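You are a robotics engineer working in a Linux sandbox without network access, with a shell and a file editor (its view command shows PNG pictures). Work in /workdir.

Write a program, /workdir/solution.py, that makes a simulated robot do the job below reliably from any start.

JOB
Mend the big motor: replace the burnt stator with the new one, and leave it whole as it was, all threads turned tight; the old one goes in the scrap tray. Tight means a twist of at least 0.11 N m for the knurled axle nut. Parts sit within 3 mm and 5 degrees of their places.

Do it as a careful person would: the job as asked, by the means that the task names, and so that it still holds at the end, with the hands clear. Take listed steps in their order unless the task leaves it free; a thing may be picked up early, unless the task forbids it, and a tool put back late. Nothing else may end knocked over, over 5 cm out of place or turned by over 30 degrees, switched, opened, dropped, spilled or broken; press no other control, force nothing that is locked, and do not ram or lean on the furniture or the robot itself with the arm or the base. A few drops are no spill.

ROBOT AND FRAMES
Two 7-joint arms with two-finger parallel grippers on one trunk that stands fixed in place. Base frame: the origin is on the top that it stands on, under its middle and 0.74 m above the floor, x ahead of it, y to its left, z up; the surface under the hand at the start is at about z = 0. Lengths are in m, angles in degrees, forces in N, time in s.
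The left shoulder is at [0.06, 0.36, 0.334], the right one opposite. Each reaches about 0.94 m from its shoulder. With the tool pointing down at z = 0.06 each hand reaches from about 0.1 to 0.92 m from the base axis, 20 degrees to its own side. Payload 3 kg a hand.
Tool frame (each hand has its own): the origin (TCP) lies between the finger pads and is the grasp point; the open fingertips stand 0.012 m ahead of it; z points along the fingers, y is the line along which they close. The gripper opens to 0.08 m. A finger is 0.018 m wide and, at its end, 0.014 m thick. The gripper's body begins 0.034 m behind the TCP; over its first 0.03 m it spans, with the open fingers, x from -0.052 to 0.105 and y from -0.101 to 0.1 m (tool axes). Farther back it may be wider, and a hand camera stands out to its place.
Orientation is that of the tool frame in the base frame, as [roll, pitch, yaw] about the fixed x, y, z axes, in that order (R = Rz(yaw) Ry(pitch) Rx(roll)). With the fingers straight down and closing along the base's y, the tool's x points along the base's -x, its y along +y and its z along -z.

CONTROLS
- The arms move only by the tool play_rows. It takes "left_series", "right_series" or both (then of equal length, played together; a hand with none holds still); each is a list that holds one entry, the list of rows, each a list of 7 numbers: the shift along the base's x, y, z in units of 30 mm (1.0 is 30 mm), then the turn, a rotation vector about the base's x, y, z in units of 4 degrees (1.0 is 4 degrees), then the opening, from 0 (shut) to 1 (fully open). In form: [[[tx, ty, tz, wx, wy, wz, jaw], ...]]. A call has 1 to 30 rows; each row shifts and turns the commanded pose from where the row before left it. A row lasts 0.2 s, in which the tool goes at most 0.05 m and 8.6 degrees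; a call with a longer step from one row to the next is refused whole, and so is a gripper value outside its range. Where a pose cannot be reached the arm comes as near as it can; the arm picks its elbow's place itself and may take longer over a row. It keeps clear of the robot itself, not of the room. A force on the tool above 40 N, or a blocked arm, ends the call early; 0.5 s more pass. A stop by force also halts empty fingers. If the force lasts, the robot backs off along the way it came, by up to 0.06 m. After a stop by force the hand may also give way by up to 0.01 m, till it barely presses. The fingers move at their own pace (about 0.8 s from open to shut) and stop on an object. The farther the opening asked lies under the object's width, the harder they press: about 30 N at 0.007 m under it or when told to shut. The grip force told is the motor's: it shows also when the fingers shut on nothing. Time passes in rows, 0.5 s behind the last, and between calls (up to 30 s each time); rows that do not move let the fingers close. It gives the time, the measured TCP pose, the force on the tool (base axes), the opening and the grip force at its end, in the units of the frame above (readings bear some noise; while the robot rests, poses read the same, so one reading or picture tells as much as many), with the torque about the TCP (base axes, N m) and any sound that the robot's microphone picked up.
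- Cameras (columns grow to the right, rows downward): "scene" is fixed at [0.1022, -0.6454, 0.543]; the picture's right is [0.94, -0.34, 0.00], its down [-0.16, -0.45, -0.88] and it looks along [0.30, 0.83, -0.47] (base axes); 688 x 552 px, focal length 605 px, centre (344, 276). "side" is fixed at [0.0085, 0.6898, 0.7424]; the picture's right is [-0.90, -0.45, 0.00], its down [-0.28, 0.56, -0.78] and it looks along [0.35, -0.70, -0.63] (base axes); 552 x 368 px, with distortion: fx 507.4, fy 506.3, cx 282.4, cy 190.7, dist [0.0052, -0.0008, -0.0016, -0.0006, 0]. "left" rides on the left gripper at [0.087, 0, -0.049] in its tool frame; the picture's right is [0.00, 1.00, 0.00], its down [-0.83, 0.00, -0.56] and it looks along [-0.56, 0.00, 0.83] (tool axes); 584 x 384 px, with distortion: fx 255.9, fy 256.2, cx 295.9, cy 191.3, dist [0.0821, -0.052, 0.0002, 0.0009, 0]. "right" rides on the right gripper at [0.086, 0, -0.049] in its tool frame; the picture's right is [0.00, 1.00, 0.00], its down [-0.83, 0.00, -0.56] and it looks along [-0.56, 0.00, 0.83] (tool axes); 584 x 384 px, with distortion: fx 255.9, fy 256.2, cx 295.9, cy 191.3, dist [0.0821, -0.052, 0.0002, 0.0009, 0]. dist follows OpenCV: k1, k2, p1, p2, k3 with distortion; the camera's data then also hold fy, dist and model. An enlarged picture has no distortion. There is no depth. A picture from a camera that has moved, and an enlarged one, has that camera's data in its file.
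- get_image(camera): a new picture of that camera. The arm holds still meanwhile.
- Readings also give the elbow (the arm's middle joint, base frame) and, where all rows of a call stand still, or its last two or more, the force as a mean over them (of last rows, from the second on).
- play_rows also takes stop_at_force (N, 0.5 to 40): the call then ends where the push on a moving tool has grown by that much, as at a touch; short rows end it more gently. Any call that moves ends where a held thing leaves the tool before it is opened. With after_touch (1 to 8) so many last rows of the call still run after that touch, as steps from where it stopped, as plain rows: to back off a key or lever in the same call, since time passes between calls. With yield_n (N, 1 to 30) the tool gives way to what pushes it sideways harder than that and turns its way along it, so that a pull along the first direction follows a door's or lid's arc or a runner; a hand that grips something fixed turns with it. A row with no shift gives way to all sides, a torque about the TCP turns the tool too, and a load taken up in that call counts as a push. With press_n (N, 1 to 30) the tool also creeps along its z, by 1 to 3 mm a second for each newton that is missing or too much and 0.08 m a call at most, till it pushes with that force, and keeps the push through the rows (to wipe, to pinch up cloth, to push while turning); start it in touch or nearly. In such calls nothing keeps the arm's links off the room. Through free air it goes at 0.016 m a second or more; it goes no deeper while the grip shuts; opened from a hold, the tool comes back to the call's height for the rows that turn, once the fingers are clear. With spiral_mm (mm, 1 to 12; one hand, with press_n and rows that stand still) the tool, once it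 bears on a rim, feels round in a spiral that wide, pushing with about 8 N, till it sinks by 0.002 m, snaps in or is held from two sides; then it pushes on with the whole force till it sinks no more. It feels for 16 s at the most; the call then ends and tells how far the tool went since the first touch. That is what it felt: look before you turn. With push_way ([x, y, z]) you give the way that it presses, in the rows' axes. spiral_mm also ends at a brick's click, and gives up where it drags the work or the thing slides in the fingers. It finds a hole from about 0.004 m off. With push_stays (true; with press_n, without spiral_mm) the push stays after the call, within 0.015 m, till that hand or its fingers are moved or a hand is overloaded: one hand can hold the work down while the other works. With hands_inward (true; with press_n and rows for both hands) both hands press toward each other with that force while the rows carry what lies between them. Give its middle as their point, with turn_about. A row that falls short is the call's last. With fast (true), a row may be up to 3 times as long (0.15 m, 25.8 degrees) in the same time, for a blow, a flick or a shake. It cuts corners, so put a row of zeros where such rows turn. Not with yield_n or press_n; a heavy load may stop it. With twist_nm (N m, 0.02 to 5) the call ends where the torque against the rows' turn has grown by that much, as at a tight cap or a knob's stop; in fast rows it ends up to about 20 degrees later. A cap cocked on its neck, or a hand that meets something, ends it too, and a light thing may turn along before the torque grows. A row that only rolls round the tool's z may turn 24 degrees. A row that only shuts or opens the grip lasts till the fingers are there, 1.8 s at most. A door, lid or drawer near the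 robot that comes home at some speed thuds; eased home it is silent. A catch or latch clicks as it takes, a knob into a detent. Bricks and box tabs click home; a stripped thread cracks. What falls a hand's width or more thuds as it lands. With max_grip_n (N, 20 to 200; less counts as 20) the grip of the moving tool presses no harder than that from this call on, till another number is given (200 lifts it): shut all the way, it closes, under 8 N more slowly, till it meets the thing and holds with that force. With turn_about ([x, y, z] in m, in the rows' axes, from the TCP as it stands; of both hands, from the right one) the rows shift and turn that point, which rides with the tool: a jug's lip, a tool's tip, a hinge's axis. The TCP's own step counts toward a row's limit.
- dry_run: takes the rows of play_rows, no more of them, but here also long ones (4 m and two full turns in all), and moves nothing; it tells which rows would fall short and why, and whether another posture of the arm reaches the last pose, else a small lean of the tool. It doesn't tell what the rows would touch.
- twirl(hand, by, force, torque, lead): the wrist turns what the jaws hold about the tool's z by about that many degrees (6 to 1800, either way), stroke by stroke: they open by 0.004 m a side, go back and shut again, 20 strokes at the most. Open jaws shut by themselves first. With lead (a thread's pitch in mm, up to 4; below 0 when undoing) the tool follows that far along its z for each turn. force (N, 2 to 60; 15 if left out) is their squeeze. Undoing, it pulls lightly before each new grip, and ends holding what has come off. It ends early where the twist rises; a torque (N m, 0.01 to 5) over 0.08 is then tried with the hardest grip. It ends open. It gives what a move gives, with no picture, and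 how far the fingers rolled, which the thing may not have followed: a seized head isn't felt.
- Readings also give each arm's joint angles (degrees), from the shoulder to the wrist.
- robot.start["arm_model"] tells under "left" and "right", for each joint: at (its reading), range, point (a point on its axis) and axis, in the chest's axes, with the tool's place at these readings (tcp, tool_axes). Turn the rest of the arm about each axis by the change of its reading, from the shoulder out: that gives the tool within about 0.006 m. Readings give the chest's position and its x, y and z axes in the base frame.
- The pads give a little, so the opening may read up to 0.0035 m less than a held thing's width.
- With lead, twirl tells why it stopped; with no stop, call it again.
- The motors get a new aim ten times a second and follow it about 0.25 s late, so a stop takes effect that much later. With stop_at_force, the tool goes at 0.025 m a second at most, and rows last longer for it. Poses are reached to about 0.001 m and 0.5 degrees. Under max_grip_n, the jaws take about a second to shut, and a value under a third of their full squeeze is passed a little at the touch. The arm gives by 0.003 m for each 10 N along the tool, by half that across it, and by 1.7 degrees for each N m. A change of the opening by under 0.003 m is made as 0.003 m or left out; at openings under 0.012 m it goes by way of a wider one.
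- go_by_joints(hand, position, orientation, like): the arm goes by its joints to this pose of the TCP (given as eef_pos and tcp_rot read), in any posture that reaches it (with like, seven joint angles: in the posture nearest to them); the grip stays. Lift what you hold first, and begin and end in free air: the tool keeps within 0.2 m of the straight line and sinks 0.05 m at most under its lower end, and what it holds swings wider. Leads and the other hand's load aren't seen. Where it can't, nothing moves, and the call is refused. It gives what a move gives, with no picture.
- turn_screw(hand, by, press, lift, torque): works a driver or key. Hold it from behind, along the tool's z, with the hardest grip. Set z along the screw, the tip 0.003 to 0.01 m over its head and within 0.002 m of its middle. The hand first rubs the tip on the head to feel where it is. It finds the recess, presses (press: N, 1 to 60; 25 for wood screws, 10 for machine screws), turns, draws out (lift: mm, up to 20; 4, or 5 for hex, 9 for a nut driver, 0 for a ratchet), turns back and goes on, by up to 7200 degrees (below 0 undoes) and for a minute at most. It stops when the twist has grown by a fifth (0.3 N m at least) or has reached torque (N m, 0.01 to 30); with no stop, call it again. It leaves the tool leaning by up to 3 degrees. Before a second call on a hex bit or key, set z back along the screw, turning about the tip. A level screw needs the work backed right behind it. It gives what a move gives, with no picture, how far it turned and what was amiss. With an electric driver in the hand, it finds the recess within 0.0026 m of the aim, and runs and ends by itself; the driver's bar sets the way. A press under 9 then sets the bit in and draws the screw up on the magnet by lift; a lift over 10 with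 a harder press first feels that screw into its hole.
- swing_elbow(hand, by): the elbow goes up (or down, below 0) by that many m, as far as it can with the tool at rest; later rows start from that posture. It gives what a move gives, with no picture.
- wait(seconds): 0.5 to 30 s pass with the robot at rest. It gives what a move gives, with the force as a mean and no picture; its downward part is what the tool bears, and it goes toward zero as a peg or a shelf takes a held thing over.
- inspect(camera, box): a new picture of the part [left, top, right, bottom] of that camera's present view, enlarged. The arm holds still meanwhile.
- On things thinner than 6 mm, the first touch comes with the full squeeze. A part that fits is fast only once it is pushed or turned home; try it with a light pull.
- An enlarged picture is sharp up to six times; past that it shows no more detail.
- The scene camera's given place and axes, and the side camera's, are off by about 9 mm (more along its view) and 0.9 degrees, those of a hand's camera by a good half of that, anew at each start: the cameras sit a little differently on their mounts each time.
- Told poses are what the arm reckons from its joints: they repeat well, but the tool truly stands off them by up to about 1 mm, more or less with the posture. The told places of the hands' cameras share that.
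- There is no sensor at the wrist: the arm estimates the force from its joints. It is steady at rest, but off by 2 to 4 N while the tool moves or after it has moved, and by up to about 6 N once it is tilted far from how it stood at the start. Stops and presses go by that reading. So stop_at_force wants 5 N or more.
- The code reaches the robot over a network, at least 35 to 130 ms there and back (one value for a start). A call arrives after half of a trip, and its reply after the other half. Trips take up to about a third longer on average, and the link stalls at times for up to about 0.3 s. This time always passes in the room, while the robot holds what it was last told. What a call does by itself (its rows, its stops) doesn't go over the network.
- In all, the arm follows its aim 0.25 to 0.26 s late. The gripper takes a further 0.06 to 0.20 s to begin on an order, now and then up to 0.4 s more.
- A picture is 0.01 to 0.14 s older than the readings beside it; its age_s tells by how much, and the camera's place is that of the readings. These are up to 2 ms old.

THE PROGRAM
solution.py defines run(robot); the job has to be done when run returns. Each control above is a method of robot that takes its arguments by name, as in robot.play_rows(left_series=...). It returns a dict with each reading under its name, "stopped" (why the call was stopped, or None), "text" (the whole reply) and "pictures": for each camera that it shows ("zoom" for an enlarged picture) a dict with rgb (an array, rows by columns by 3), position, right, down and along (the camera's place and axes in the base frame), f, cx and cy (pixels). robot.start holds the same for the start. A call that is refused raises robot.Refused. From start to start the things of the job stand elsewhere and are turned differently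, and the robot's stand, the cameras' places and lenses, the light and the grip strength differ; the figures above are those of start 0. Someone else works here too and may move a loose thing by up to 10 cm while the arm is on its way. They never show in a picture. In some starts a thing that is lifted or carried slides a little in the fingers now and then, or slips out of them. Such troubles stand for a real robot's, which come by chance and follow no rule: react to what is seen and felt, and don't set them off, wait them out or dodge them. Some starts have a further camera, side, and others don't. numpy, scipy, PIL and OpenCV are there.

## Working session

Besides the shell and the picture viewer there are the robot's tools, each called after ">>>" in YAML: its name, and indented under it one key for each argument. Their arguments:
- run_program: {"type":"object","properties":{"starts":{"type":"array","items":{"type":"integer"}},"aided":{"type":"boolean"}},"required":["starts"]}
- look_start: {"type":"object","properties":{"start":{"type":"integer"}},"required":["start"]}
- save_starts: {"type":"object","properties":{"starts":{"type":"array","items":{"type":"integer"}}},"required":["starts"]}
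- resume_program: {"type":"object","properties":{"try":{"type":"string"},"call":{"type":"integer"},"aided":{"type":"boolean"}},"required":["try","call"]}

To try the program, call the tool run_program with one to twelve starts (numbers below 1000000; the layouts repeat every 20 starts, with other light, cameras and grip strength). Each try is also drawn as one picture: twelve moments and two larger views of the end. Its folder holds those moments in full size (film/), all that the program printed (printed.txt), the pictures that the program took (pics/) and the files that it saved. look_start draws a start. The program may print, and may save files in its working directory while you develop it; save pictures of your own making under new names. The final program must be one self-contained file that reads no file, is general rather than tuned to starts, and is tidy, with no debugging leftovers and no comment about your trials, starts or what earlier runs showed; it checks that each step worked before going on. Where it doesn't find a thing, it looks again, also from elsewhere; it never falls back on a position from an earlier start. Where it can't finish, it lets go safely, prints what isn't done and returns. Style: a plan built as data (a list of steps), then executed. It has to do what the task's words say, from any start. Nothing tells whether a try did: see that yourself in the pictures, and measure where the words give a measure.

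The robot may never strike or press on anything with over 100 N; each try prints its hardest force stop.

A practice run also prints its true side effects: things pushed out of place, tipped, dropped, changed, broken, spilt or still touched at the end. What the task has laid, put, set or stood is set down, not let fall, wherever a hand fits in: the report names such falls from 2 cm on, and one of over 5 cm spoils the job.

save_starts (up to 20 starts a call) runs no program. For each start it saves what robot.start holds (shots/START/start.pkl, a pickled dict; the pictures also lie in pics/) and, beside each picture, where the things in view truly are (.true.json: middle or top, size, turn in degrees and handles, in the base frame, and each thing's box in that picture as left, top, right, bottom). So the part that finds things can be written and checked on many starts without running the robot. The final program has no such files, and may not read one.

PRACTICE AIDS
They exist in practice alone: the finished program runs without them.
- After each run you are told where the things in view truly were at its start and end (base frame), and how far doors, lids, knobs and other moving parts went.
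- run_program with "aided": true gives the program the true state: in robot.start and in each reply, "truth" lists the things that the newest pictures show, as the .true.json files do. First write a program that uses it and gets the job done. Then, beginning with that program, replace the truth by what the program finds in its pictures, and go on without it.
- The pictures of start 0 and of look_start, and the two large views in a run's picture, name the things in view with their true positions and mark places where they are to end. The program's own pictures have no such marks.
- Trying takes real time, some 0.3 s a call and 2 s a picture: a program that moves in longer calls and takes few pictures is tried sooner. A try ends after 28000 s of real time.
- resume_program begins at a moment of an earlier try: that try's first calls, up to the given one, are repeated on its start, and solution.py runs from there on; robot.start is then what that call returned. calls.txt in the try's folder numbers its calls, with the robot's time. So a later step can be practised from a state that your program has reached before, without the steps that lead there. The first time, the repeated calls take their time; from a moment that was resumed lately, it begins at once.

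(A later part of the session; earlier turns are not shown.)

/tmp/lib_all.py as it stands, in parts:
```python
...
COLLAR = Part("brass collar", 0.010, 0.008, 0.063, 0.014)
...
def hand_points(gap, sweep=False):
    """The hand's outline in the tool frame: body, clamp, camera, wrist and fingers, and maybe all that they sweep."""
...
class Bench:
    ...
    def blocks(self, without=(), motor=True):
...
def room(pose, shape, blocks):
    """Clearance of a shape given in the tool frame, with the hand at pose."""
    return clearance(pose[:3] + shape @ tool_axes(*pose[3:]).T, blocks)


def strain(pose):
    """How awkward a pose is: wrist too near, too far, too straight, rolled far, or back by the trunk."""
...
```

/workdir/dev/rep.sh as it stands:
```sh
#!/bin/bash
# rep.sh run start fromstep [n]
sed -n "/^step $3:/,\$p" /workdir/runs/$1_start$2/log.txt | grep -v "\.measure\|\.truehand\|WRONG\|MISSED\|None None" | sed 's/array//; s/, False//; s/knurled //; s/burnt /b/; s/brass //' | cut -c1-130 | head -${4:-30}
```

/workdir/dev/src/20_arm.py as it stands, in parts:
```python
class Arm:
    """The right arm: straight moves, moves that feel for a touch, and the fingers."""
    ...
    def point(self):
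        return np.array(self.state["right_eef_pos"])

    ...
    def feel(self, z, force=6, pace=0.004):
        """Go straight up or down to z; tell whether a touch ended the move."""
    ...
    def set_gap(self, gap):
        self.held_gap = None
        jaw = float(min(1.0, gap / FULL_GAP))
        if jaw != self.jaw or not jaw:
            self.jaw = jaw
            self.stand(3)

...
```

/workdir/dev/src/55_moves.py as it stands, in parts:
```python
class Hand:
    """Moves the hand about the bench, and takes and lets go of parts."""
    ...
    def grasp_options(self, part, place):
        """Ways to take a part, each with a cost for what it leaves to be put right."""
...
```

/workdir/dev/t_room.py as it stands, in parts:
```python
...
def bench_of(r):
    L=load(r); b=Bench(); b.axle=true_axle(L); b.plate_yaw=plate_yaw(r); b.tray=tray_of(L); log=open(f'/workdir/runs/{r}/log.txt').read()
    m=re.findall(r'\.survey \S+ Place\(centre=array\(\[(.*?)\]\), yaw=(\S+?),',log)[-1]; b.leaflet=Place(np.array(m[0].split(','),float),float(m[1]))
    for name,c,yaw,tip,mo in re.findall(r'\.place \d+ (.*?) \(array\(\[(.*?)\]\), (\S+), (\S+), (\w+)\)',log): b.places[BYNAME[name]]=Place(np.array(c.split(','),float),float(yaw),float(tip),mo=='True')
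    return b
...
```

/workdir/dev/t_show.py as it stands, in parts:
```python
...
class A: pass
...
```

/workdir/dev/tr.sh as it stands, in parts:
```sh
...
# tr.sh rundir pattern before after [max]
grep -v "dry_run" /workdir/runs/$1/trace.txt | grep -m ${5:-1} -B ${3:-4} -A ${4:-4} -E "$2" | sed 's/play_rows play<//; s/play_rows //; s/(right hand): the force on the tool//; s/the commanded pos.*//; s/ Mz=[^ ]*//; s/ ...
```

>>> run_program:
  starts: [62,66,67,68,46,54,57]
  aided: true

```text
start 62: the program ran to its end; ended at 1031 s after 6142 calls; force stops 0; side effects: none; picture: runs/038_start62/film.png
truly, at the start (base frame, m): new stator middle [0.273, 0.089, 0.007], turned -86.0 degrees; motor bell middle [0.291, 0.228, 0.07], turned -90.0 degrees; large black propeller middle [0.291, 0.227, 0.108], turned -90.0 degrees; lift scrap top [0.368, 0.02, 0.004], turned -90.0 degrees; motor leaflet middle [0.491, 0.321, 0.133], turned -99.0 degrees; scrap tray middle [0.368, 0.02, 0.014], turned -90.0 degrees
truly, at the end (base frame, m): new stator middle [0.223, 0.101, 0.007], turned -61.0 degrees; brass collar middle [0.274, 0.3, 0.004], turned -138.0 degrees; ball bearing middle [0.26, 0.01, 0.004], turned -60.0 degrees; motor bell middle [0.497, 0.015, 0.02], turned -76.0 degrees; red spacer middle [0.208, 0.04, 0.007], turned -80.0 degrees; knurled axle nut middle [0.291, 0.329, 0.006], turned -124.0 degrees; large black propeller middle [0.15, 0.125, 0.024], turned -100.0 degrees; burnt stator middle [0.369, 0.023, 0.011], turned 69.0 degrees; lift scrap top [0.368, 0.02, 0.004], turned -90.0 degrees; scrap tray middle [0.368, 0.02, 0.014], turned -90.0 degrees; motor leaflet middle [0.491, 0.321, 0.133], turned -99.0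 degrees
11 brass collar: DROP (array([-0.017,  0.071,  0.004]), 0)
14 stopped: the hand cannot get at the brass collar
calls 6142, pictures 54, real 1839 s, cpu 253 s

start 66: the program ran to its end; ended at 887 s after 453 calls; force stops 0; side effects: none; picture: runs/038_start66/film.png
truly, at the start (base frame, m): new stator middle [0.098, -0.04, 0.007], turned -47.0 degrees; motor bell middle [0.191, 0.178, 0.07], turned -90.0 degrees; large black propeller middle [0.191, 0.178, 0.108], turned -90.0 degrees; lift scrap top [0.225, -0.014, 0.004], turned -84.0 degrees; motor leaflet middle [0.432, 0.133, 0.133], turned -81.0 degrees
truly, at the end (base frame, m): new stator middle [0.191, 0.177, 0.056], turned -30.0 degrees; motor bell middle [0.191, 0.177, 0.07], turned -90.0 degrees; large black propeller middle [0.191, 0.177, 0.108], turned -90.0 degrees; burnt stator middle [0.226, -0.014, 0.011], turned -119.0 degrees; lift scrap top [0.225, -0.014, 0.004], turned -84.0 degrees; scrap tray middle [0.225, -0.014, 0.014], turned -84.0 degrees; motor leaflet middle [0.432, 0.133, 0.133], turned -81.0 degrees
calls 453, pictures 80, real 310 s, cpu 23 s

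start 67: the program ran to its end; ended at 1746 s after 738 calls; force stops 0; side effects: none; picture: runs/038_start67/film.png
truly, at the start (base frame, m): new stator middle [0.246, 0.2, 0.007], turned -68.0 degrees; motor bell middle [0.291, 0.078, 0.07], turned -90.0 degrees; large black propeller middle [0.291, 0.078, 0.108], turned -90.0 degrees; lift scrap top [0.291, -0.17, 0.004], turned 78.0 degrees; motor leaflet middle [0.561, 0.057, 0.133], turned -110.0 degrees; scrap tray middle [0.291, -0.17, 0.014], turned 78.0 degrees
truly, at the end (base frame, m): motor bell middle [0.291, 0.078, 0.07], turned -96.0 degrees; red spacer middle [0.291, 0.078, 0.092], turned 113.0 degrees; knurled axle nut middle [0.291, 0.078, 0.105], turned 96.0 degrees; large black propeller middle [0.291, 0.078, 0.108], turned -90.0 degrees; burnt stator middle [0.289, -0.168, 0.011], turned 168.0 degrees; lift scrap top [0.291, -0.17, 0.004], turned 78.0 degrees; scrap tray middle [0.291, -0.17, 0.014], turned 78.0 degrees; motor leaflet middle [0.561, 0.057, 0.133], turned -110.0 degrees; main board middle [0.326, -0.492, 0.019], turned -2.0 degrees
9 bell: DROP (array([0.031, 0.039, 0.028]), 0)
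18 LIE nut
18 the nut spins without taking the thread, as it does when upside down
18 knurled nut: it slipped out of the fingers
18 knurled nut: DROP (array([-0.087, -0.01 ,  0.006]), 180)
calls 738, pictures 120, real 711 s, cpu 74 s

start 68: the program ran to its end; ended at 560 s after 667 calls; force stops 0; side effects: lift bell on the floor; picture: runs/038_start68/film.png
truly, at the start (base frame, m): new stator middle [0.214, 0.053, 0.007], turned 58.0 degrees; motor bell middle [0.241, 0.228, 0.07], turned -90.0 degrees; large black propeller middle [0.241, 0.227, 0.108], turned -90.0 degrees; lift scrap top [0.188, -0.075, 0.004], turned -75.0 degrees; motor leaflet middle [0.506, 0.09, 0.133], turned -107.0 degrees
truly, at the end (base frame, m): new stator middle [0.214, 0.053, 0.007], turned 58.0 degrees; brass collar middle [0.241, 0.227, 0.067], turned -90.0 degrees; ball bearing middle [0.241, 0.228, 0.076], turned -90.0 degrees; motor bell middle [-0.499, -0.032, -0.715], turned 177.0 degrees; red spacer middle [0.256, 0.128, 0.007], turned -80.0 degrees; knurled axle nut middle [0.138, 0.244, 0.006], turned 107.0 degrees; large black propeller middle [0.355, 0.288, 0.024], turned -100.0 degrees; burnt stator middle [0.241, 0.228, 0.056], turned -90.0 degrees; lift scrap top [0.188, -0.075, 0.004], turned -75.0 degrees; motor leaflet middle [0.506, 0.09, 0.133], turned -107.0 degrees; scrap tray middle [0.188, -0.075, 0.014], turned -75.0 degrees
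7 knurled nut: DROP (array([-0.103,  0.016,  0.006]), 0)
9 bell: DROP (array([-0.74 , -0.26 , -0.715]), 90)
9 stopped: the bell is nowhere to be seen
calls 667, pictures 55, real 378 s, cpu 111 s

start 46: the program ran to its end; ended at 875 s after 1350 calls; force stops 0; side effects: lift nut is still touched; picture: runs/038_start46/film.png
truly, at the start (base frame, m): new stator middle [0.098, -0.04, 0.007], turned -47.0 degrees; motor bell middle [0.191, 0.178, 0.07], turned -90.0 degrees; large black propeller middle [0.191, 0.178, 0.108], turned -90.0 degrees; lift scrap top [0.225, -0.014, 0.004], turned -84.0 degrees; motor leaflet middle [0.432, 0.133, 0.133], turned -81.0 degrees
truly, at the end (base frame, m): motor bell middle [0.191, 0.178, 0.07], turned -87.0 degrees; red spacer middle [0.191, 0.177, 0.092], turned -9.0 degrees; knurled axle nut middle [0.101, -0.109, 0.216], turned 132.0 degrees; large black propeller middle [0.344, -0.16, 0.024], turned -160.0 degrees; burnt stator middle [0.225, -0.015, 0.011], turned -1.0 degrees; lift scrap top [0.225, -0.014, 0.004], turned -84.0 degrees; scrap tray middle [0.225, -0.014, 0.014], turned -84.0 degrees; main board middle [0.226, -0.392, 0.019], turned -2.0 degrees; motor leaflet middle [0.432, 0.133, 0.133], turned -81.0 degrees; blue stick gimbal middle [0.146, -0.497, 0.025], turned -95.0 degrees
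12 burnt stator: DROP (array([ 0.08 , -0.065,  0.007]), 0)
17 red spacer: DROP (array([0.071, 0.049, 0.007]), 0)
18 LIE nut
18 knurled nut: the arm has no way there
18 stopped: there is no free spot for the knurled nut
18 could not park: there is no free spot for the knurled nut
calls 1350, pictures 82, real 553 s, cpu 80 s

start 54: the program ran to its end; ended at 1803 s after 768 calls; force stops 0; side effects: none; picture: runs/038_start54/film.png
truly, at the start (base frame, m): new stator middle [0.186, 0.064, 0.007], turned -61.0 degrees; motor bell middle [0.191, 0.228, 0.07], turned -90.0 degrees; large black propeller middle [0.191, 0.227, 0.108], turned -90.0 degrees; lift scrap top [0.237, -0.051, 0.004], turned -107.0 degrees; motor leaflet middle [0.412, 0.321, 0.133], turned -76.0 degrees
truly, at the end (base frame, m): new stator middle [0.191, 0.227, 0.056], turned -120.0 degrees; motor bell middle [0.191, 0.228, 0.07], turned -89.0 degrees; red spacer middle [0.191, 0.228, 0.092], turned -103.0 degrees; knurled axle nut middle [0.036, 0.263, 0.011], turned 167.0 degrees; large black propeller middle [0.338, 0.025, 0.024], turned -80.0 degrees; burnt stator middle [0.239, -0.052, 0.011], turned -109.0 degrees; lift scrap top [0.237, -0.051, 0.004], turned -107.0 degrees; motor leaflet middle [0.412, 0.321, 0.133], turned -76.0 degrees; scrap tray middle [0.237, -0.051, 0.014], turned -107.0 degrees
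7 knurled nut: it slipped out of the fingers
7 knurled nut: it is still on its thread (it turns too hard, or the strokes slip, at about 0.35 N m)
7 knurled nut: it is still on its thread (no end was felt)
9 bell: it slipped out of the fingers
12 burnt stator: it slipped out of the fingers
18 LIE nut
18 stopped: the hand cannot get at the knurled nut
calls 768, pictures 147, real 693 s, cpu 123 s

start 57: the program ran to its end; ended at 1530 s after 2022 calls; force stops 0; side effects: none; picture: runs/038_start57/film.png
truly, at the start (base frame, m): new stator middle [0.124, 0.126, 0.007], turned -16.0 degrees; motor bell middle [0.291, 0.278, 0.07], turned -90.0 degrees; large black propeller middle [0.291, 0.278, 0.108], turned -90.0 degrees; lift scrap top [0.234, 0.033, 0.004], turned 158.0 degrees; motor leaflet middle [0.595, 0.194, 0.133], turned -90.0 degrees
truly, at the end (base frame, m): new stator middle [0.291, 0.278, 0.056], turned -90.0 degrees; ball bearing middle [0.291, 0.278, 0.076], turned -94.0 degrees; motor bell middle [0.291, 0.278, 0.07], turned 176.0 degrees; red spacer middle [0.291, 0.277, 0.092], turned 124.0 degrees; knurled axle nut middle [0.083, 0.143, 0.011], turned 88.0 degrees; large black propeller middle [0.405, 0.217, 0.024], turned -80.0 degrees; burnt stator middle [0.238, 0.033, 0.025], turned 70.0 degrees; lift scrap top [0.234, 0.033, 0.004], turned 158.0 degrees; motor leaflet middle [0.595, 0.194, 0.133], turned -90.0 degrees; scrap tray middle [0.234, 0.033, 0.014], turned 158.0 degrees
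8 red spacer: DROP (array([-0.012, -0.004,  0.097]), 0)
11 brass collar: DROP (array([ 0.038, -0.002,  0.012]), 0)
12 burnt stator: it slipped out of the fingers
14 brass collar: it slipped out of the fingers
18 LIE nut
18 knurled nut: the arm fell short
18 the nut spins without taking the thread, as it does when upside down
18 stopped: the knurled nut is nowhere to be seen
calls 2022, pictures 244, real 955 s, cpu 217 s
```

```bash
cd /workdir/runs; show(){ awk -v a=$2 -v b=$3 '$1>=a && $1<=b' $1/trace.txt | grep -v dry_run | grep -v "inspect\|get_image" | sed 's/F=.*q=/q=/; s/play_rows play<//' | cut -c1-190; }; why(){ awk -v a=$2 '$1>=a' $1/trace.txt | grep dry_run | sed 's/.*(row [0-9]*: //; s/;.*//; s/.*dry_run $/ok/' | sort | uniq -c | sort -rn | head -4; }
../dev/rep.sh 038 62 14 8; n=$(grep -v dry_run 038_start62/trace.txt | tail -8 | head -1 | awk '{print $1}'); show 038_start62 $n 99999; why 038_start62 $n; grep -n "dry_run" 038_start62/trace.txt | awk -v a=$n '$2>a+20' | head -4 | cut -c1-220; echo; ../dev/rep.sh 038 46 18 8;  n=$(grep -v dry_run 038_start46/trace.txt | tail -10 | head -1 | awk '{print $1}'); show 038_start46 $n 99999; why 038_start46 $n
```

```text
step 14: fit the collar
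  .place 4002 new stator (([0.2907, 0.2292, 0.056 ]), -1, 0, True) ([0.291, 0.227, 0.056], -60.0, 0)
  .in_hand new stator 0.75 [ 0.3125  0.     -1.2526] [ 0.1  0.2 -0.4]
  .place 4016 new stator (([0.2235, 0.103 , 0.007 ]), -1, 0) ([0.223, 0.101, 0.007], -61.0, 0)
stopped: the hand cannot get at the collar
not done: fit the collar; fit the bearing; fit the bell; fit the red spacer; screw on the nut and turn it tight; push on the prope
4010 t= 824.7 move<travel<stand_at                    p=[0.2224, 0.1009, 0.1438] r=[-180.0, -36.0, -160.2] q=[36, 23, 26, 119, 15, 66, 34]  
4011 t= 826.3 move<travel<stand_at                    p=[0.2231, 0.1018, 0.0512] r=[-180.0, -35.9, -160.2] q=[39, 35, 24, 118, 11, 56, 33]  
4013 t= 829.3 feel<set_down<stand_at                  p=[0.2225, 0.1022, 0.0208] r=[-179.8, -36.0, -160.3] q=[40, 39, 23, 117, 10, 54, 33]  
4014 t= 830.6 play_rows stand<set_gap<let_go<set_down                p=[0.2226, 0.1022, 0.0199] r=[-179.8, -36.0, -160.3] q=[40, 39, 23, 117, 10, 54, 33]  
4015 t= 832.2 move<let_go<set_down                    p=[0.2225, 0.1014, 0.065] r=[-179.9, -36.0, -160.3] q=[38, 33, 24, 119, 12, 58, 34]  
6142 t=1031.3 move<withdraw<attempt                   p=[0.2223, 0.1017, 0.2206] r=[-179.9, -35.9, -160.3] q=[35, 15, 28, 117, 17, 76, 36]  
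    722 the arm is stretched
    712 the arm would meet the robot's body
    691 the arm would meet the other arm
1000:1000 dry_run row 6, 7 (row 6: the arm would meet the robot's body; short by 0.06 m and 0.0 degrees; no clear posture reaches the last pose from here; it does with the tool turned by [12.0, 8.0, -4.0] degrees about
1001:1001 dry_run row 5, 6, 7, 8, 9 (row 5: the arm would meet the other arm; short by 0.018 m and 7.0 degrees; no clear posture reaches the last pose from here; it does with the tool turned by [12.0, 8.0, -4.0] degree
1002:1002 dry_run row 8, 9 (row 8: the arm would meet the robot's body; short by 0.06 m and 0.0 degrees; no clear posture reaches the last pose from here; it does with the tool turned by [12.0, 8.0, -4.0] degrees about
1003:1003 dry_run row 7, 8 (row 7: the arm would meet the robot's body; short by 0.06 m and 0.0 degrees; no clear posture reaches the last pose from here; it does with the tool turned by [12.0, 8.0, -4.0] degrees about

step 18: screw on the nut and turn it tight
LIE nut
  .place 421 nut (([0.1297, 0.0599, 0.006 ]), 290, 180) ([0.13, 0.061, 0.006], -175.0, 0)
  nut: the arm has no way there
  .place 537 nut (([-0.0254,  0.1179,  0.011 ]), 320, 90) ([-0.024, 0.119, 0.011], 50.0, 90)
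  .place 597 nut (([-0.0247,  0.1174,  0.011 ]), 320, 90) ([-0.024, 0.119, 0.011], 50.0, 90)
  .place 613 nut (([ 0.105 , -0.1113,  0.011 ]), 215, 90) ([0.104, -0.111, 0.011], 125.0, 90)
  .place 654 nut (([ 0.1044, -0.1116,  0.011 ]), -145, 90) ([0.104, -0.111, 0.011], 125.0, 90)
 824 t= 794.9 move<travel<hover_over                  p=[0.1079, -0.1077, 0.0699] r=[-179.9, -20.1, -170.7] q=[-2, -12, 84, 169, 62, 36, 12]  
 826 t= 797.1 play_rows stand<set_gap<lower_round<reach_round        p=[0.108, -0.1079, 0.0699] r=[-179.9, -20.0, -170.7] q=[-2, -12, 84, 169, 62, 36, 12]  
 827 t= 798.4 move<lower_round<reach_round            p=[0.1083, -0.108, 0.0437] r=[-179.9, -20.0, -170.7] q=[-29, -16, 113, 166, 72, 36, 4]  
 828 t= 801.0 feel<lower_round<reach_round            p=[0.1086, -0.1078, 0.0156] r=[-179.9, -20.0, -170.7] q=[-37, -26, 124, 163, 84, 41, -3]  
 829 t= 802.4 play_rows stand<set_gap<shut_on<fetch                  p=[0.1086, -0.1078, 0.0156] r=[-179.9, -20.0, -170.7] q=[-37, -26, 124, 163, 83, 41, -3]  
 830 t= 803.8 feel<lift<fetch                         p=[0.109, -0.1081, 0.0301] r=[-179.9, -20.0, -170.7] q=[-33, -22, 119, 164, 78, 39, 0]  
 947 t= 825.2 feel<back_off<bring                     p=[0.1083, -0.1083, 0.1505] r=[-179.9, -20.0, -170.7] q=[21, -39, 57, 170, 58, 64, 18]  
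 948 t= 826.4 feel<back_off<bring                     p=[0.1083, -0.108, 0.1625] r=[-179.9, -20.0, -170.7] q=[22, -42, 55, 170, 56, 67, 19]  
1350 t= 875.0 move<withdraw<attempt                   p=[0.1083, -0.1081, 0.2204] r=[-179.9, -20.0, -170.7] q=[25, -52, 46, 167, 49, 79, 22]  
    208 the arm is stretched
    190 the arm would meet the other arm
    103 the arm would meet the robot's body
      7 joint 4 at its end (1 is at the shoulder)
```

```bash
cd /workdir/dev; ./rep.sh 038 54 7 22; echo ...; ./rep.sh 038 54 18 12; echo; ./rep.sh 038 57 12 12;  echo ...; ./rep.sh 038 57 18 24
```

```text
step 7: unscrew the nut
  .place 133 nut (([0.1908, 0.2265, 0.105 ]), 1, 0, True) ([0.191, 0.227, 0.105], -90.0, 0)
  .twirl None -381.0 [0.1909 0.2276 0.1133]
  .twirl None -360.0 [0.1902 0.2276 0.116 ]
  .twirl None -360.0 [0.1909 0.2275 0.1154]
  .twirl None -360.0 [0.191  0.2276 0.1177]
  .twirl None -360.0 [0.1908 0.2278 0.1206]
  .twirl it has come off its thread and is still held -490.0 [0.1905 0.2273 0.1261]
  nut: it slipped out of the fingers
  looking for the nut
  .place 159 nut (([0.1908, 0.2265, 0.105 ]), 1, 0, True) ([0.191, 0.228, 0.112], 43.0, 0)
  .place 161 nut None ([0.191, 0.228, 0.112], 43.0, 0)
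  .place 163 nut None ([0.191, 0.228, 0.112], 43.0, 0)
  .place 167 nut (([0.1908, 0.2265, 0.1184]), -11, 11, True) ([0.191, 0.228, 0.112], 43.0, 0)
  .place 172 nut (([0.1908, 0.2265, 0.1127]), 0, 0, True) ([0.191, 0.228, 0.112], 43.0, 0)
  .place 176 nut (([0.1908, 0.2265, 0.1126]), -3, 0, True) ([0.191, 0.228, 0.112], 43.0, 0)
  .twirl it turns too hard, or the strokes slip, at about 0.35 N m -267.0 [0.191  0.2277 0.1219]
  nut: it is still on its thread (it turns too hard, or the strokes slip, at about 0.35 N m)
  .place 188 nut (([0.1908, 0.2265, 0.1117]), -7, 0, True) ([0.191, 0.227, 0.112], 40.0, 0)
  .twirl it turns too hard, or the strokes slip, at about 0.34 N m -227.0 [0.1912 0.2276 0.1216]
  nut: it is still on its thread (it turns too hard, or the strokes slip, at about 0.34 N m)
  .place 200 nut (([0.1908, 0.2265, 0.1123]), -7, 0, True) ([0.191, 0.228, 0.112], 40.0, 0)
...
step 18: screw on the nut and turn it tight
LIE nut
  .place 585 nut (([0.1287, 0.1104, 0.006 ]), 255, 180) ([0.129, 0.111, 0.006], 123.0, 0)
  .place 599 nut (([0.099, 0.087, 0.011]), 181, 90) ([0.099, 0.088, 0.011], -89.0, 90)
  .place 605 nut (([0.0978, 0.0875, 0.011 ]), 181, 90) ([0.099, 0.088, 0.011], -89.0, 90)
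  .place 619 nut (([0.0819, 0.0767, 0.006 ]), -158, 0) ([0.081, 0.078, 0.006], -37.0, 180)
  .place 627 nut (([0.0812, 0.0772, 0.006 ]), -158, 0) ([0.081, 0.078, 0.006], -37.0, 180)
  .in_hand nut 0.58 [-0.2303  0.      0.7002] [-0.5  2.6  5.7]
  .in_hand nut 0.52 [-0.0882  0.      0.7595] [ 0.6 -2.2  7.3]
  .insert True 0.0013 [-1.0, -2.0, -0.3]
  HEARD ['heard: thud'] call 641
  .twirl the grip shut on nothing 130.0 [0.1865 0.2228 0.1237]

step 12: put the bstator in the scrap tray
  .place 307 bstator (([0.29  , 0.2774, 0.056 ]), 0, 0, True) ([0.29, 0.278, 0.056], -90.0, 0)
  bstator: it slipped out of the fingers
  looking for the bstator
  .place 325 bstator (([0.2375, 0.0327, 0.0245]), 160, 90) ([0.238, 0.033, 0.025], 70.0, 90)
  .place 330 bstator (([0.237 , 0.0329, 0.0245]), 160, 90) ([0.238, 0.033, 0.025], 70.0, 90)
step 13: fit the new stator
  .place 335 new stator (([0.1233, 0.1255, 0.007 ]), 14, 0) ([0.124, 0.126, 0.007], -16.0, 0)
  .in_hand new stator 0.77 [-0.194   0.      0.6336] [0.1 0.1 0.1]
  .in_hand new stator 0.74 [-0.094  -0.      0.6865] [ 0.3 -0.1 -0.1]
  .insert True 0.0001 [0.9, -0.2, 0.8]
  .place 351 new stator (([0.29  , 0.2774, 0.056 ]), 0, 0, True) ([0.291, 0.278, 0.056], -90.0, 0)
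...
step 18: screw on the nut and turn it tight
LIE nut
  .place 477 nut (([0.2656, 0.1652, 0.006 ]), 298, 180) ([0.267, 0.166, 0.006], -154.0, 0)
  .place 490 nut (([0.0823, 0.1443, 0.011 ]), 180, 90) ([0.083, 0.145, 0.011], 90.0, 90)
  .place 511 nut None ([0.083, 0.145, 0.011], 90.0, 90)
  looking for the nut
  .place 517 nut (([0.0822, 0.1441, 0.011 ]), 0, 90) ([0.083, 0.145, 0.011], 90.0, 90)
  .place 519 nut None ([0.083, 0.145, 0.011], 90.0, 90)
  .place 524 nut (([0.082 , 0.1447, 0.011 ]), 0, 90) ([0.083, 0.145, 0.011], 90.0, 90)
  .place 531 nut None ([0.083, 0.145, 0.011], 90.0, 90)
  .place 533 nut None ([0.083, 0.145, 0.011], 90.0, 90)
  .place 535 nut None ([0.083, 0.145, 0.011], 90.0, 90)
  .place 541 nut None ([0.083, 0.145, 0.011], 90.0, 90)
  .place 543 nut None ([0.083, 0.145, 0.011], 90.0, 90)
  .place 545 nut None ([0.083, 0.145, 0.011], 90.0, 90)
  .place 550 nut (([0.2725, 0.3063, 0.014 ]), -1, 0) ([0.083, 0.145, 0.011], 90.0, 90)
  .place 552 nut None ([0.083, 0.145, 0.011], 90.0, 90)
  .place 554 nut None ([0.083, 0.145, 0.011], 90.0, 90)
  .place 560 nut None ([0.083, 0.145, 0.011], 90.0, 90)
  .place 567 nut None ([0.083, 0.145, 0.011], 90.0, 90)
  .place 573 nut (([0.0824, 0.1445, 0.011 ]), -1, 90) ([0.083, 0.145, 0.011], 90.0, 90)
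  .place 575 nut None ([0.083, 0.145, 0.011], 90.0, 90)
  .place 577 nut None ([0.083, 0.145, 0.011], 90.0, 90)
  .place 582 nut (([0.0818, 0.143 , 0.011 ]), 0, 90) ([0.083, 0.145, 0.011], 90.0, 90)
```

```bash
cd /workdir/dev; ./rep.sh 038 54 7 45 | sed -n '22,45p'; awk '$1>=150 && $1<=215' ../runs/038_start54/trace.txt | grep "twirl\|lift\|shut_on\|lower_round" | grep -v "set_gap<lower\|move<lower" | sed 's/r=\[[^]]*\] //; s/q=\[[^]]*\]//; s/play_rows //' | cut -c1-220; cat t_room.py
```

```text
  .place 200 nut (([0.1908, 0.2265, 0.1123]), -7, 0, True) ([0.191, 0.228, 0.112], 40.0, 0)
  .twirl None -931.0 [0.1914 0.2271 0.1264]
  .twirl None -721.0 [0.1916 0.2264 0.1248]
  .twirl None -721.0 [0.1913 0.2271 0.1251]
  .twirl None -721.0 [0.1907 0.2282 0.1241]
  nut: it is still on its thread (no end was felt)
  .place 219 nut (([0.1908, 0.2265, 0.1129]), -9, 0, True) ([0.191, 0.227, 0.112], 44.0, 0)
  .twirl it turns too hard, or the strokes slip, at about 0.33 N m -239.0 [0.1918 0.2263 0.1216]
  nut: it is still on its thread (it turns too hard, or the strokes slip, at about 0.33 N m)
  .place 231 nut (([0.1908, 0.2265, 0.1128]), -12, 0, True) ([0.191, 0.228, 0.112], 40.0, 0)
  .twirl it turns too hard, or the strokes slip, at about 0.34 N m -227.0 [0.1911 0.2275 0.1224]
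  nut: it is still on its thread (it turns too hard, or the strokes slip, at about 0.34 N m)
  .place 243 nut (([0.1908, 0.2265, 0.1121]), -14, 0, True) ([0.191, 0.228, 0.112], 40.0, 0)
  .twirl it turns too hard, or the strokes slip, at about 0.34 N m -227.0 [0.1912 0.2276 0.1223]
  nut: it is still on its thread (it turns too hard, or the strokes slip, at about 0.34 N m)
  .place 255 nut (([0.1908, 0.2265, 0.1123]), -18, 0, True) ([0.191, 0.228, 0.112], 40.0, 0)
  .twirl it turns too hard, or the strokes slip, at about 0.35 N m -267.0 [0.1913 0.2273 0.1215]
  nut: it is still on its thread (it turns too hard, or the strokes slip, at about 0.35 N m)
  .place 267 nut (([0.1908, 0.2265, 0.1126]), -24, 0, True) ([0.191, 0.227, 0.112], 40.0, 0)
  .twirl it turns too hard, or the strokes slip, at about 0.35 N m -267.0 [0.1912 0.2276 0.1222]
  nut: it is still on its thread (it turns too hard, or the strokes slip, at about 0.35 N m)
  .place 279 nut (([0.1908, 0.2265, 0.1123]), -28, 0, True) ([0.191, 0.228, 0.112], 40.0, 0)
  .twirl it turns too hard, or the strokes slip, at about 0.34 N m -214.0 [0.1912 0.2274 0.1213]
  nut: it is still on its thread (it turns too hard, or the strokes slip, at about 0.34 N m)
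 179 t= 526.8 play<feel<lower_round<reach_round            p=[0.1911, 0.2264, 0.1197] F=[0.6, -2.1, 1.8] Mz=0.2 gap=0.0389 g=0.1   
 180 t= 563.8 twirl     twirl<run_thread<fetch<bring                 p=[0.191, 0.2277, 0.1219] F=[0.0, -2.3, -1.5] Mz=-0.03 gap=0.0336 g=0.0  it turns too hard, or the strokes slip, at about 0.35 N m 
 191 t= 576.5 play<feel<lower_round<reach_round            p=[0.1909, 0.2268, 0.1198] F=[0.6, -0.6, 1.3] Mz=0.01 gap=0.0386 g=0.0   
 192 t= 612.9 twirl     twirl<run_thread<fetch<bring                 p=[0.1912, 0.2276, 0.1216] F=[-0.4, 0.1, 0.1] Mz=0.03 gap=0.0331 g=0.1  it turns too hard, or the strokes slip, at about 0.34 N m 
 203 t= 626.4 play<feel<lower_round<reach_round            p=[0.1911, 0.2265, 0.1199] F=[-0.2, -0.5, 2.1] Mz=0.05 gap=0.0391 g=0.1   
 204 t= 697.0 twirl     twirl<run_thread<fetch<bring                 p=[0.1914, 0.2271, 0.1264] F=[-0.9, -0.9, -1.0] Mz=-0.07 gap=0.0336 g=0.0   
 206 t= 762.6 twirl     twirl<run_thread<fetch<bring                 p=[0.1916, 0.2264, 0.1248] F=[1.3, -0.5, -1.0] Mz=0.03 gap=0.0336 g=0.1   
 208 t= 829.5 twirl     twirl<run_thread<fetch<bring                 p=[0.1913, 0.2271, 0.1251] F=[-0.6, 0.0, -1.5] Mz=0.01 gap=0.0336 g=0.1   
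 210 t= 896.0 twirl     twirl<run_thread<fetch<bring                 p=[0.1907, 0.2282, 0.1241] F=[0.3, -1.0, -0.7] Mz=-0.04 gap=0.0328 g=0.0   
from t_show import *
import re
def bench_of(r):
    L=load(r); b=Bench(); b.axle=true_axle(L); b.plate_yaw=plate_yaw(r); b.tray=tray_of(L); log=open(f'/workdir/runs/{r}/log.txt').read()
    m=re.findall(r'\.survey \S+ Place\(centre=array\(\[(.*?)\]\), yaw=(\S+?),',log)[-1]; b.leaflet=Place(np.array(m[0].split(','),float),float(m[1]))
    for name,c,yaw,tip,mo in re.findall(r'\.place \d+ (.*?) \(array\(\[(.*?)\]\), (\S+), (\S+), (\w+)\)',log): b.places[BYNAME[name]]=Place(np.array(c.split(','),float),float(yaw),float(tip),mo=='True')
    return b
if __name__=='__main__':
  for a in sys.argv[1:]:
    r,name=a.split(':'); p=[q for q in TRUE if name in q.name][0]; b=bench_of(r); arm=A(); arm.pose=np.array([0,0,0,90,0]); h=Hand(arm,b); pl=b.places[p]
    print(a,pl.centre,'axle',b.axle,'leaflet',b.leaflet.centre,b.leaflet.yaw,'dry',sum('dry_run' in l for l in open(f'/workdir/runs/{r}/trace.txt').read().split('\n')[-60:]))
    O=list(h.grasp_options(p,pl)); shape=hand_points(p.opening); B=b.blocks([p])
    R=np.array([room(o[1],shape,B) for o in O]); print(' options',len(O),'with room',(R>.002).sum())
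    seen=set()
    for k in np.argsort(-R):
        if O[k][1][4] in seen: continue
        seen.add(O[k][1][4]); w=np.argmin([room(O[k][1],shape,[x]) for x in B]); print('  ',O[k][1],round(R[k],4),np.round(B[w],3)[[0,1,5,6]])
```

```bash
cd /workdir/dev; ./rep.sh 038 54 7 60 | sed -n '46,54p'; for r in "037 61" "037 64" "038 67"; do echo "== $r"; ./rep.sh $r 18 60 | grep -A7 "spins" | cut -c1-120; done; grep -l "turns too hard" ../runs/*/log.txt | tr '\n' ' '; grep -h "turns too hard" ../runs/0[0-3][0-7]*/log.txt | cut -c1-110 | sort | uniq -c | sort -rn | head -5
```

```text
  .place 291 nut (([0.1908, 0.2265, 0.1124]), -33, 0, True) ([0.191, 0.227, 0.112], 40.0, 0)
  .twirl it has come off its thread and is still held -391.0 [0.1904 0.2279 0.1271]
  .in_hand nut 0.7 [-0.2634  0.      0.0263] [-0.5 -0.4 -0.4]
  .place 307 nut (([0.1287, 0.1103, 0.006 ]), 79, 0) ([0.129, 0.111, 0.006], 123.0, 0)
step 8: take off the red spacer
  .place 312 red spacer (([0.1908, 0.2265, 0.092 ]), -1, 0, True) ([0.191, 0.227, 0.092], -90.0, 0)
  .in_hand red spacer 0.77 [ 0.1881 -0.      0.1552] [-1.7 -0.4 -5.6]
  .place 328 red spacer (([0.2438, 0.1243, 0.007 ]), -17, 0) ([0.244, 0.125, 0.007], -100.0, 0)
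step 9: take off the bell
== 037 61
  the nut spins without taking the thread, as it does when upside down
  .place 454 nut (([0.2901, 0.0782, 0.105 ]), 179, 180, True) ([0.291, 0.078, 0.105], -130.0, 180)
  .place 458 nut (([0.2901, 0.0782, 0.105 ]), 180, 180, True) ([0.291, 0.078, 0.105], -130.0, 180)
  .twirl it has come off its thread and is still held -200.0 [0.2902 0.0778 0.1183]
  .place 478 nut (([ 0.3565, -0.1231,  0.006 ]), 183, 180) ([0.357, -0.124, 0.006], -136.0, 180)
  .place 483 nut (([ 0.3564, -0.1231,  0.006 ]), 183, 180) ([0.357, -0.124, 0.006], -136.0, 180)
  .place 496 nut None ([0.364, -0.118, 0.011], -131.0, 90)
  looking for the nut
== 037 64
  the nut spins without taking the thread, as it does when upside down
  .place 407 nut (([0.2911, 0.1784, 0.105 ]), 178, 180, True) ([0.291, 0.178, 0.105], -74.0, 180)
  .place 411 nut (([0.2911, 0.1784, 0.105 ]), 179, 180, True) ([0.291, 0.178, 0.105], -74.0, 180)
  .twirl it has come off its thread and is still held -200.0 [0.2919 0.1763 0.118 ]
  .place 425 nut (([ 0.368 , -0.0188,  0.006 ]), 181, 180) ([0.368, -0.02, 0.006], -25.0, 180)
  .place 430 nut (([ 0.368 , -0.0193,  0.006 ]), 180, 180) ([0.368, -0.02, 0.006], -25.0, 180)
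  .place 443 nut (([ 0.3552, -0.0099,  0.011 ]), 321, 90) ([0.356, -0.012, 0.011], 52.0, 90)
  .place 448 nut (([ 0.3556, -0.011 ,  0.011 ]), 322, 90) ([0.356, -0.012, 0.011], 52.0, 90)
== 038 67
  the nut spins without taking the thread, as it does when upside down
  .place 475 nut (([0.2913, 0.0787, 0.105 ]), 182, 180, True) ([0.29, 0.078, 0.105], -54.0, 180)
  .place 479 nut (([0.2913, 0.0787, 0.105 ]), 183, 180, True) ([0.29, 0.078, 0.105], -54.0, 180)
  .twirl it has come off its thread and is still held -200.0 [0.2914 0.0774 0.1176]
  .place 495 nut (([0.105 , 0.1396, 0.006 ]), 181, 180) ([0.104, 0.139, 0.006], -126.0, 180)
  .place 500 nut (([0.1054, 0.14  , 0.006 ]), 180, 180) ([0.104, 0.139, 0.006], -126.0, 180)
  nut: it slipped out of the fingers
  looking for the nut
--
  the nut spins without taking the thread, as it does when upside down
  .place 587 nut (([0.2913, 0.0787, 0.105 ]), 178, 180, True) ([0.291, 0.078, 0.105], -119.0, 180)
  .place 591 nut (([0.2913, 0.0787, 0.105 ]), 180, 180, True) ([0.291, 0.078, 0.105], -119.0, 180)
  .twirl it has come off its thread and is still held -200.0 [0.2917 0.0777 0.1177]
  .place 606 nut (([0.1035, 0.1356, 0.006 ]), 180, 180) ([0.103, 0.134, 0.006], 173.0, 180)
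  .place 611 nut (([0.1041, 0.1358, 0.006 ]), 180, 180) ([0.103, 0.134, 0.006], 173.0, 180)
  .place 625 nut (([0.1007, 0.1386, 0.011 ]), 162, 90) ([0.1, 0.137, 0.011], -109.0, 90)
  .place 635 nut (([0.0999, 0.1384, 0.011 ]), 161, 90) ([0.1, 0.137, 0.011], -109.0, 90)
../runs/038_start54/log.txt 
```

```bash
cd /workdir/dev; python3 t_room.py 038_start62:collar; python3 - <<'E'
from t_room import *
b=bench_of('038_start62'); arm=A(); arm.pose=np.array([0,0,0,90,0]); h=Hand(arm,b); p=COLLAR; pl=b.places[p]
for q,v in b.places.items(): print(q.name,v.centre.round(3),v.mounted)
O=list(h.grasp_options(p,pl)); shape=hand_points(p.opening); B=b.blocks([p])
G=sorted([(c+strain(o)+15*max(0,.015-room(o,shape,B)),o,room(o,shape,B)) for c,o,g in O if room(o,shape,B)>.002],key=lambda x:x[0])
for g in G[:400:40]: print(round(g[0],2),g[1].round(3),round(g[2],4),round(strain(g[1]),2))
E
grep -v dry_run ../runs/038_start62/trace.txt | awk '{if($1-p>30)print "gap",p,$1,$0; p=$1}' | cut -c1-170; ./rep.sh 038 62 11 14
```

```text
038_start62:collar [0.2733 0.3011 0.004 ] axle [0.291  0.2275] leaflet [0.394 0.334 0.   ] -8.0 dry 59
 options 1740 with room 24
   [ 0.2736  0.3051  0.0165 85.     36.    ] 0.0049 [0.29  0.33  0.011 0.012]
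   [ 0.2733  0.3031  0.0163 90.     47.    ] 0.0044 [0.291 0.228 0.    0.007]
   [  0.274   0.305   0.014 260.      0.   ] 0.0031 [0.291 0.228 0.    0.007]
   [  0.274    0.305    0.0149 260.     -10.    ] 0.0012 [0.291 0.228 0.    0.007]
   [ 0.2736  0.3051  0.0159 85.     20.    ] 0.0011 [0.291 0.228 0.008 0.111]
   [  0.2736   0.3031   0.0159 260.     -20.    ] 0.0007 [0.291 0.228 0.    0.007]
new stator [0.224 0.103 0.007] False
propeller [0.149 0.127 0.024] False
knurled nut [0.29  0.33  0.006] False
red spacer [0.207 0.042 0.007] False
bell [0.497 0.017 0.02 ] False
bearing [0.259 0.012 0.004] False
brass collar [0.273 0.301 0.004] False
burnt stator [0.368 0.024 0.011] False
1.12 [  0.274   0.305   0.014 260.      0.   ] 0.0031 0.16
gap 274 3999 3999 t= 801.4 play_rows play<move<travel<hover_over                  p=[0.2894, 0.2274, 0.2204] r=[-179.9, -36.5, 30.3] F=[-1.5, -2.4, 0.4] Mz=0.07 gap=0.049
gap 4016 6142 6142 t=1031.3 play_rows play<move<withdraw<attempt                   p=[0.2223, 0.1017, 0.2206] r=[-179.9, -35.9, -160.3] F=[0.6, -0.5, 1.1] Mz=-0.24 gap=0.
step 11: take off the collar
  .place 201 collar (([0.2907, 0.2292, 0.067 ]), 2, 0, True) ([0.291, 0.228, 0.067], -90.0, 0)
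  HEARD ['heard: thud'] call 212
  collar: DROP (([-0.017,  0.071,  0.004]), 0)
  looking for the collar
  .place 223 collar (([0.2736, 0.3016, 0.004 ]), 5, 0) ([0.274, 0.3, 0.004], -138.0, 0)
  .place 224 collar None ([0.274, 0.3, 0.004], -138.0, 0)
  .place 225 collar None ([0.274, 0.3, 0.004], -138.0, 0)
  .place 230 collar (([0.2733, 0.3011, 0.004 ]), 6, 0) ([0.274, 0.3, 0.004], -138.0, 0)
step 12: put the bstator in the scrap tray
  .place 235 bstator (([0.2907, 0.2292, 0.056 ]), -1, 0, True) ([0.291, 0.228, 0.056], -90.0, 0)
  .rim [(np.int64(13), np.int64(14)), (np.int64(18), np.int64(18))]
  .in_hand bstator 0.61 [ 0.0861 -0.     -0.0794] [-0.3 -0.1 -1.1]
  .place 252 bstator (([0.3678, 0.0241, 0.011 ]), -202, 0) ([0.369, 0.023, 0.011], 69.0, 0)
```

```bash
cd /workdir/dev; grep -n "^179\b\|^ *179 " ../runs/038_start54/calls.txt | cut -c1-150; cat src/10_data.py src/20_arm.py > ../solution.py; cat >> ../solution.py <<'E'

def run(robot):
    arm = Arm(robot); arm.jaw = arm.gap / 0.08
    def nut():
        r = robot.get_image(camera="right")
        return [(t["centre"], t["yaw"], t["tilt"]) for t in r["truth"] if "nut" in t["name"]]
    print(arm.point, nut())
    arm.set_gap(0); print("gap", arm.gap)
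    z = arm.point[2]
    for dz in (0.002, 0.004, 0.006, 0.010, 0.02):
        t = arm.feel(z + dz, force=20); print(dz, t, arm.point, arm.state["right_ft_force"], arm.gap, nut())
E
```

```text
179:179 526.8 s play_rows
```

>>> resume_program:
  try: "038_start54"
  call: 179
  aided: true

```text
start 54: the program ran to its end; ended at 533 s after 12 calls; force stops 0; side effects: lift nut is still touched; picture: runs/039_start54/film.png
truly, at the start (base frame, m): new stator middle [0.186, 0.064, 0.007], turned -61.0 degrees; motor bell middle [0.191, 0.228, 0.07], turned -90.0 degrees; large black propeller middle [0.191, 0.227, 0.108], turned -90.0 degrees; lift scrap top [0.237, -0.051, 0.004], turned -107.0 degrees; motor leaflet middle [0.412, 0.321, 0.133], turned -76.0 degrees
truly, at the end (base frame, m): new stator middle [0.186, 0.064, 0.007], turned -61.0 degrees; motor bell middle [0.191, 0.227, 0.07], turned -90.0 degrees; red spacer middle [0.191, 0.227, 0.092], turned -90.0 degrees; knurled axle nut middle [0.191, 0.227, 0.127], turned 42.0 degrees; large black propeller middle [0.338, 0.025, 0.024], turned -80.0 degrees; lift scrap top [0.237, -0.051, 0.004], turned -107.0 degrees; motor leaflet middle [0.412, 0.321, 0.133], turned -76.0 degrees; scrap tray middle [0.237, -0.051, 0.014], turned -107.0 degrees
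[0.1911 0.2265 0.1197] [([0.191, 0.228, 0.112], 43.0, 0)]
gap 0.0212
0.002 False [0.1911 0.2269 0.1217] [0.4, -2.4, 0.8] 0.0212 [([0.191, 0.228, 0.115], 43.0, 0)]
0.004 False [0.1913 0.2267 0.124 ] [0.7, -2.4, -0.5] 0.0212 [([0.191, 0.228, 0.117], 43.0, 0)]
0.006 False [0.1912 0.2266 0.1258] [1.0, -2.4, -0.7] 0.0212 [([0.191, 0.227, 0.118], 43.0, 0)]
0.01 False [0.1912 0.2263 0.1296] [0.2, -2.5, -0.4] 0.022 [([0.191, 0.227, 0.119], 42.0, 0)]
0.02 False [0.1912 0.2266 0.1395] [1.0, -1.6, -0.7] 0.0209 [([0.191, 0.227, 0.127], 42.0, 1)]
```

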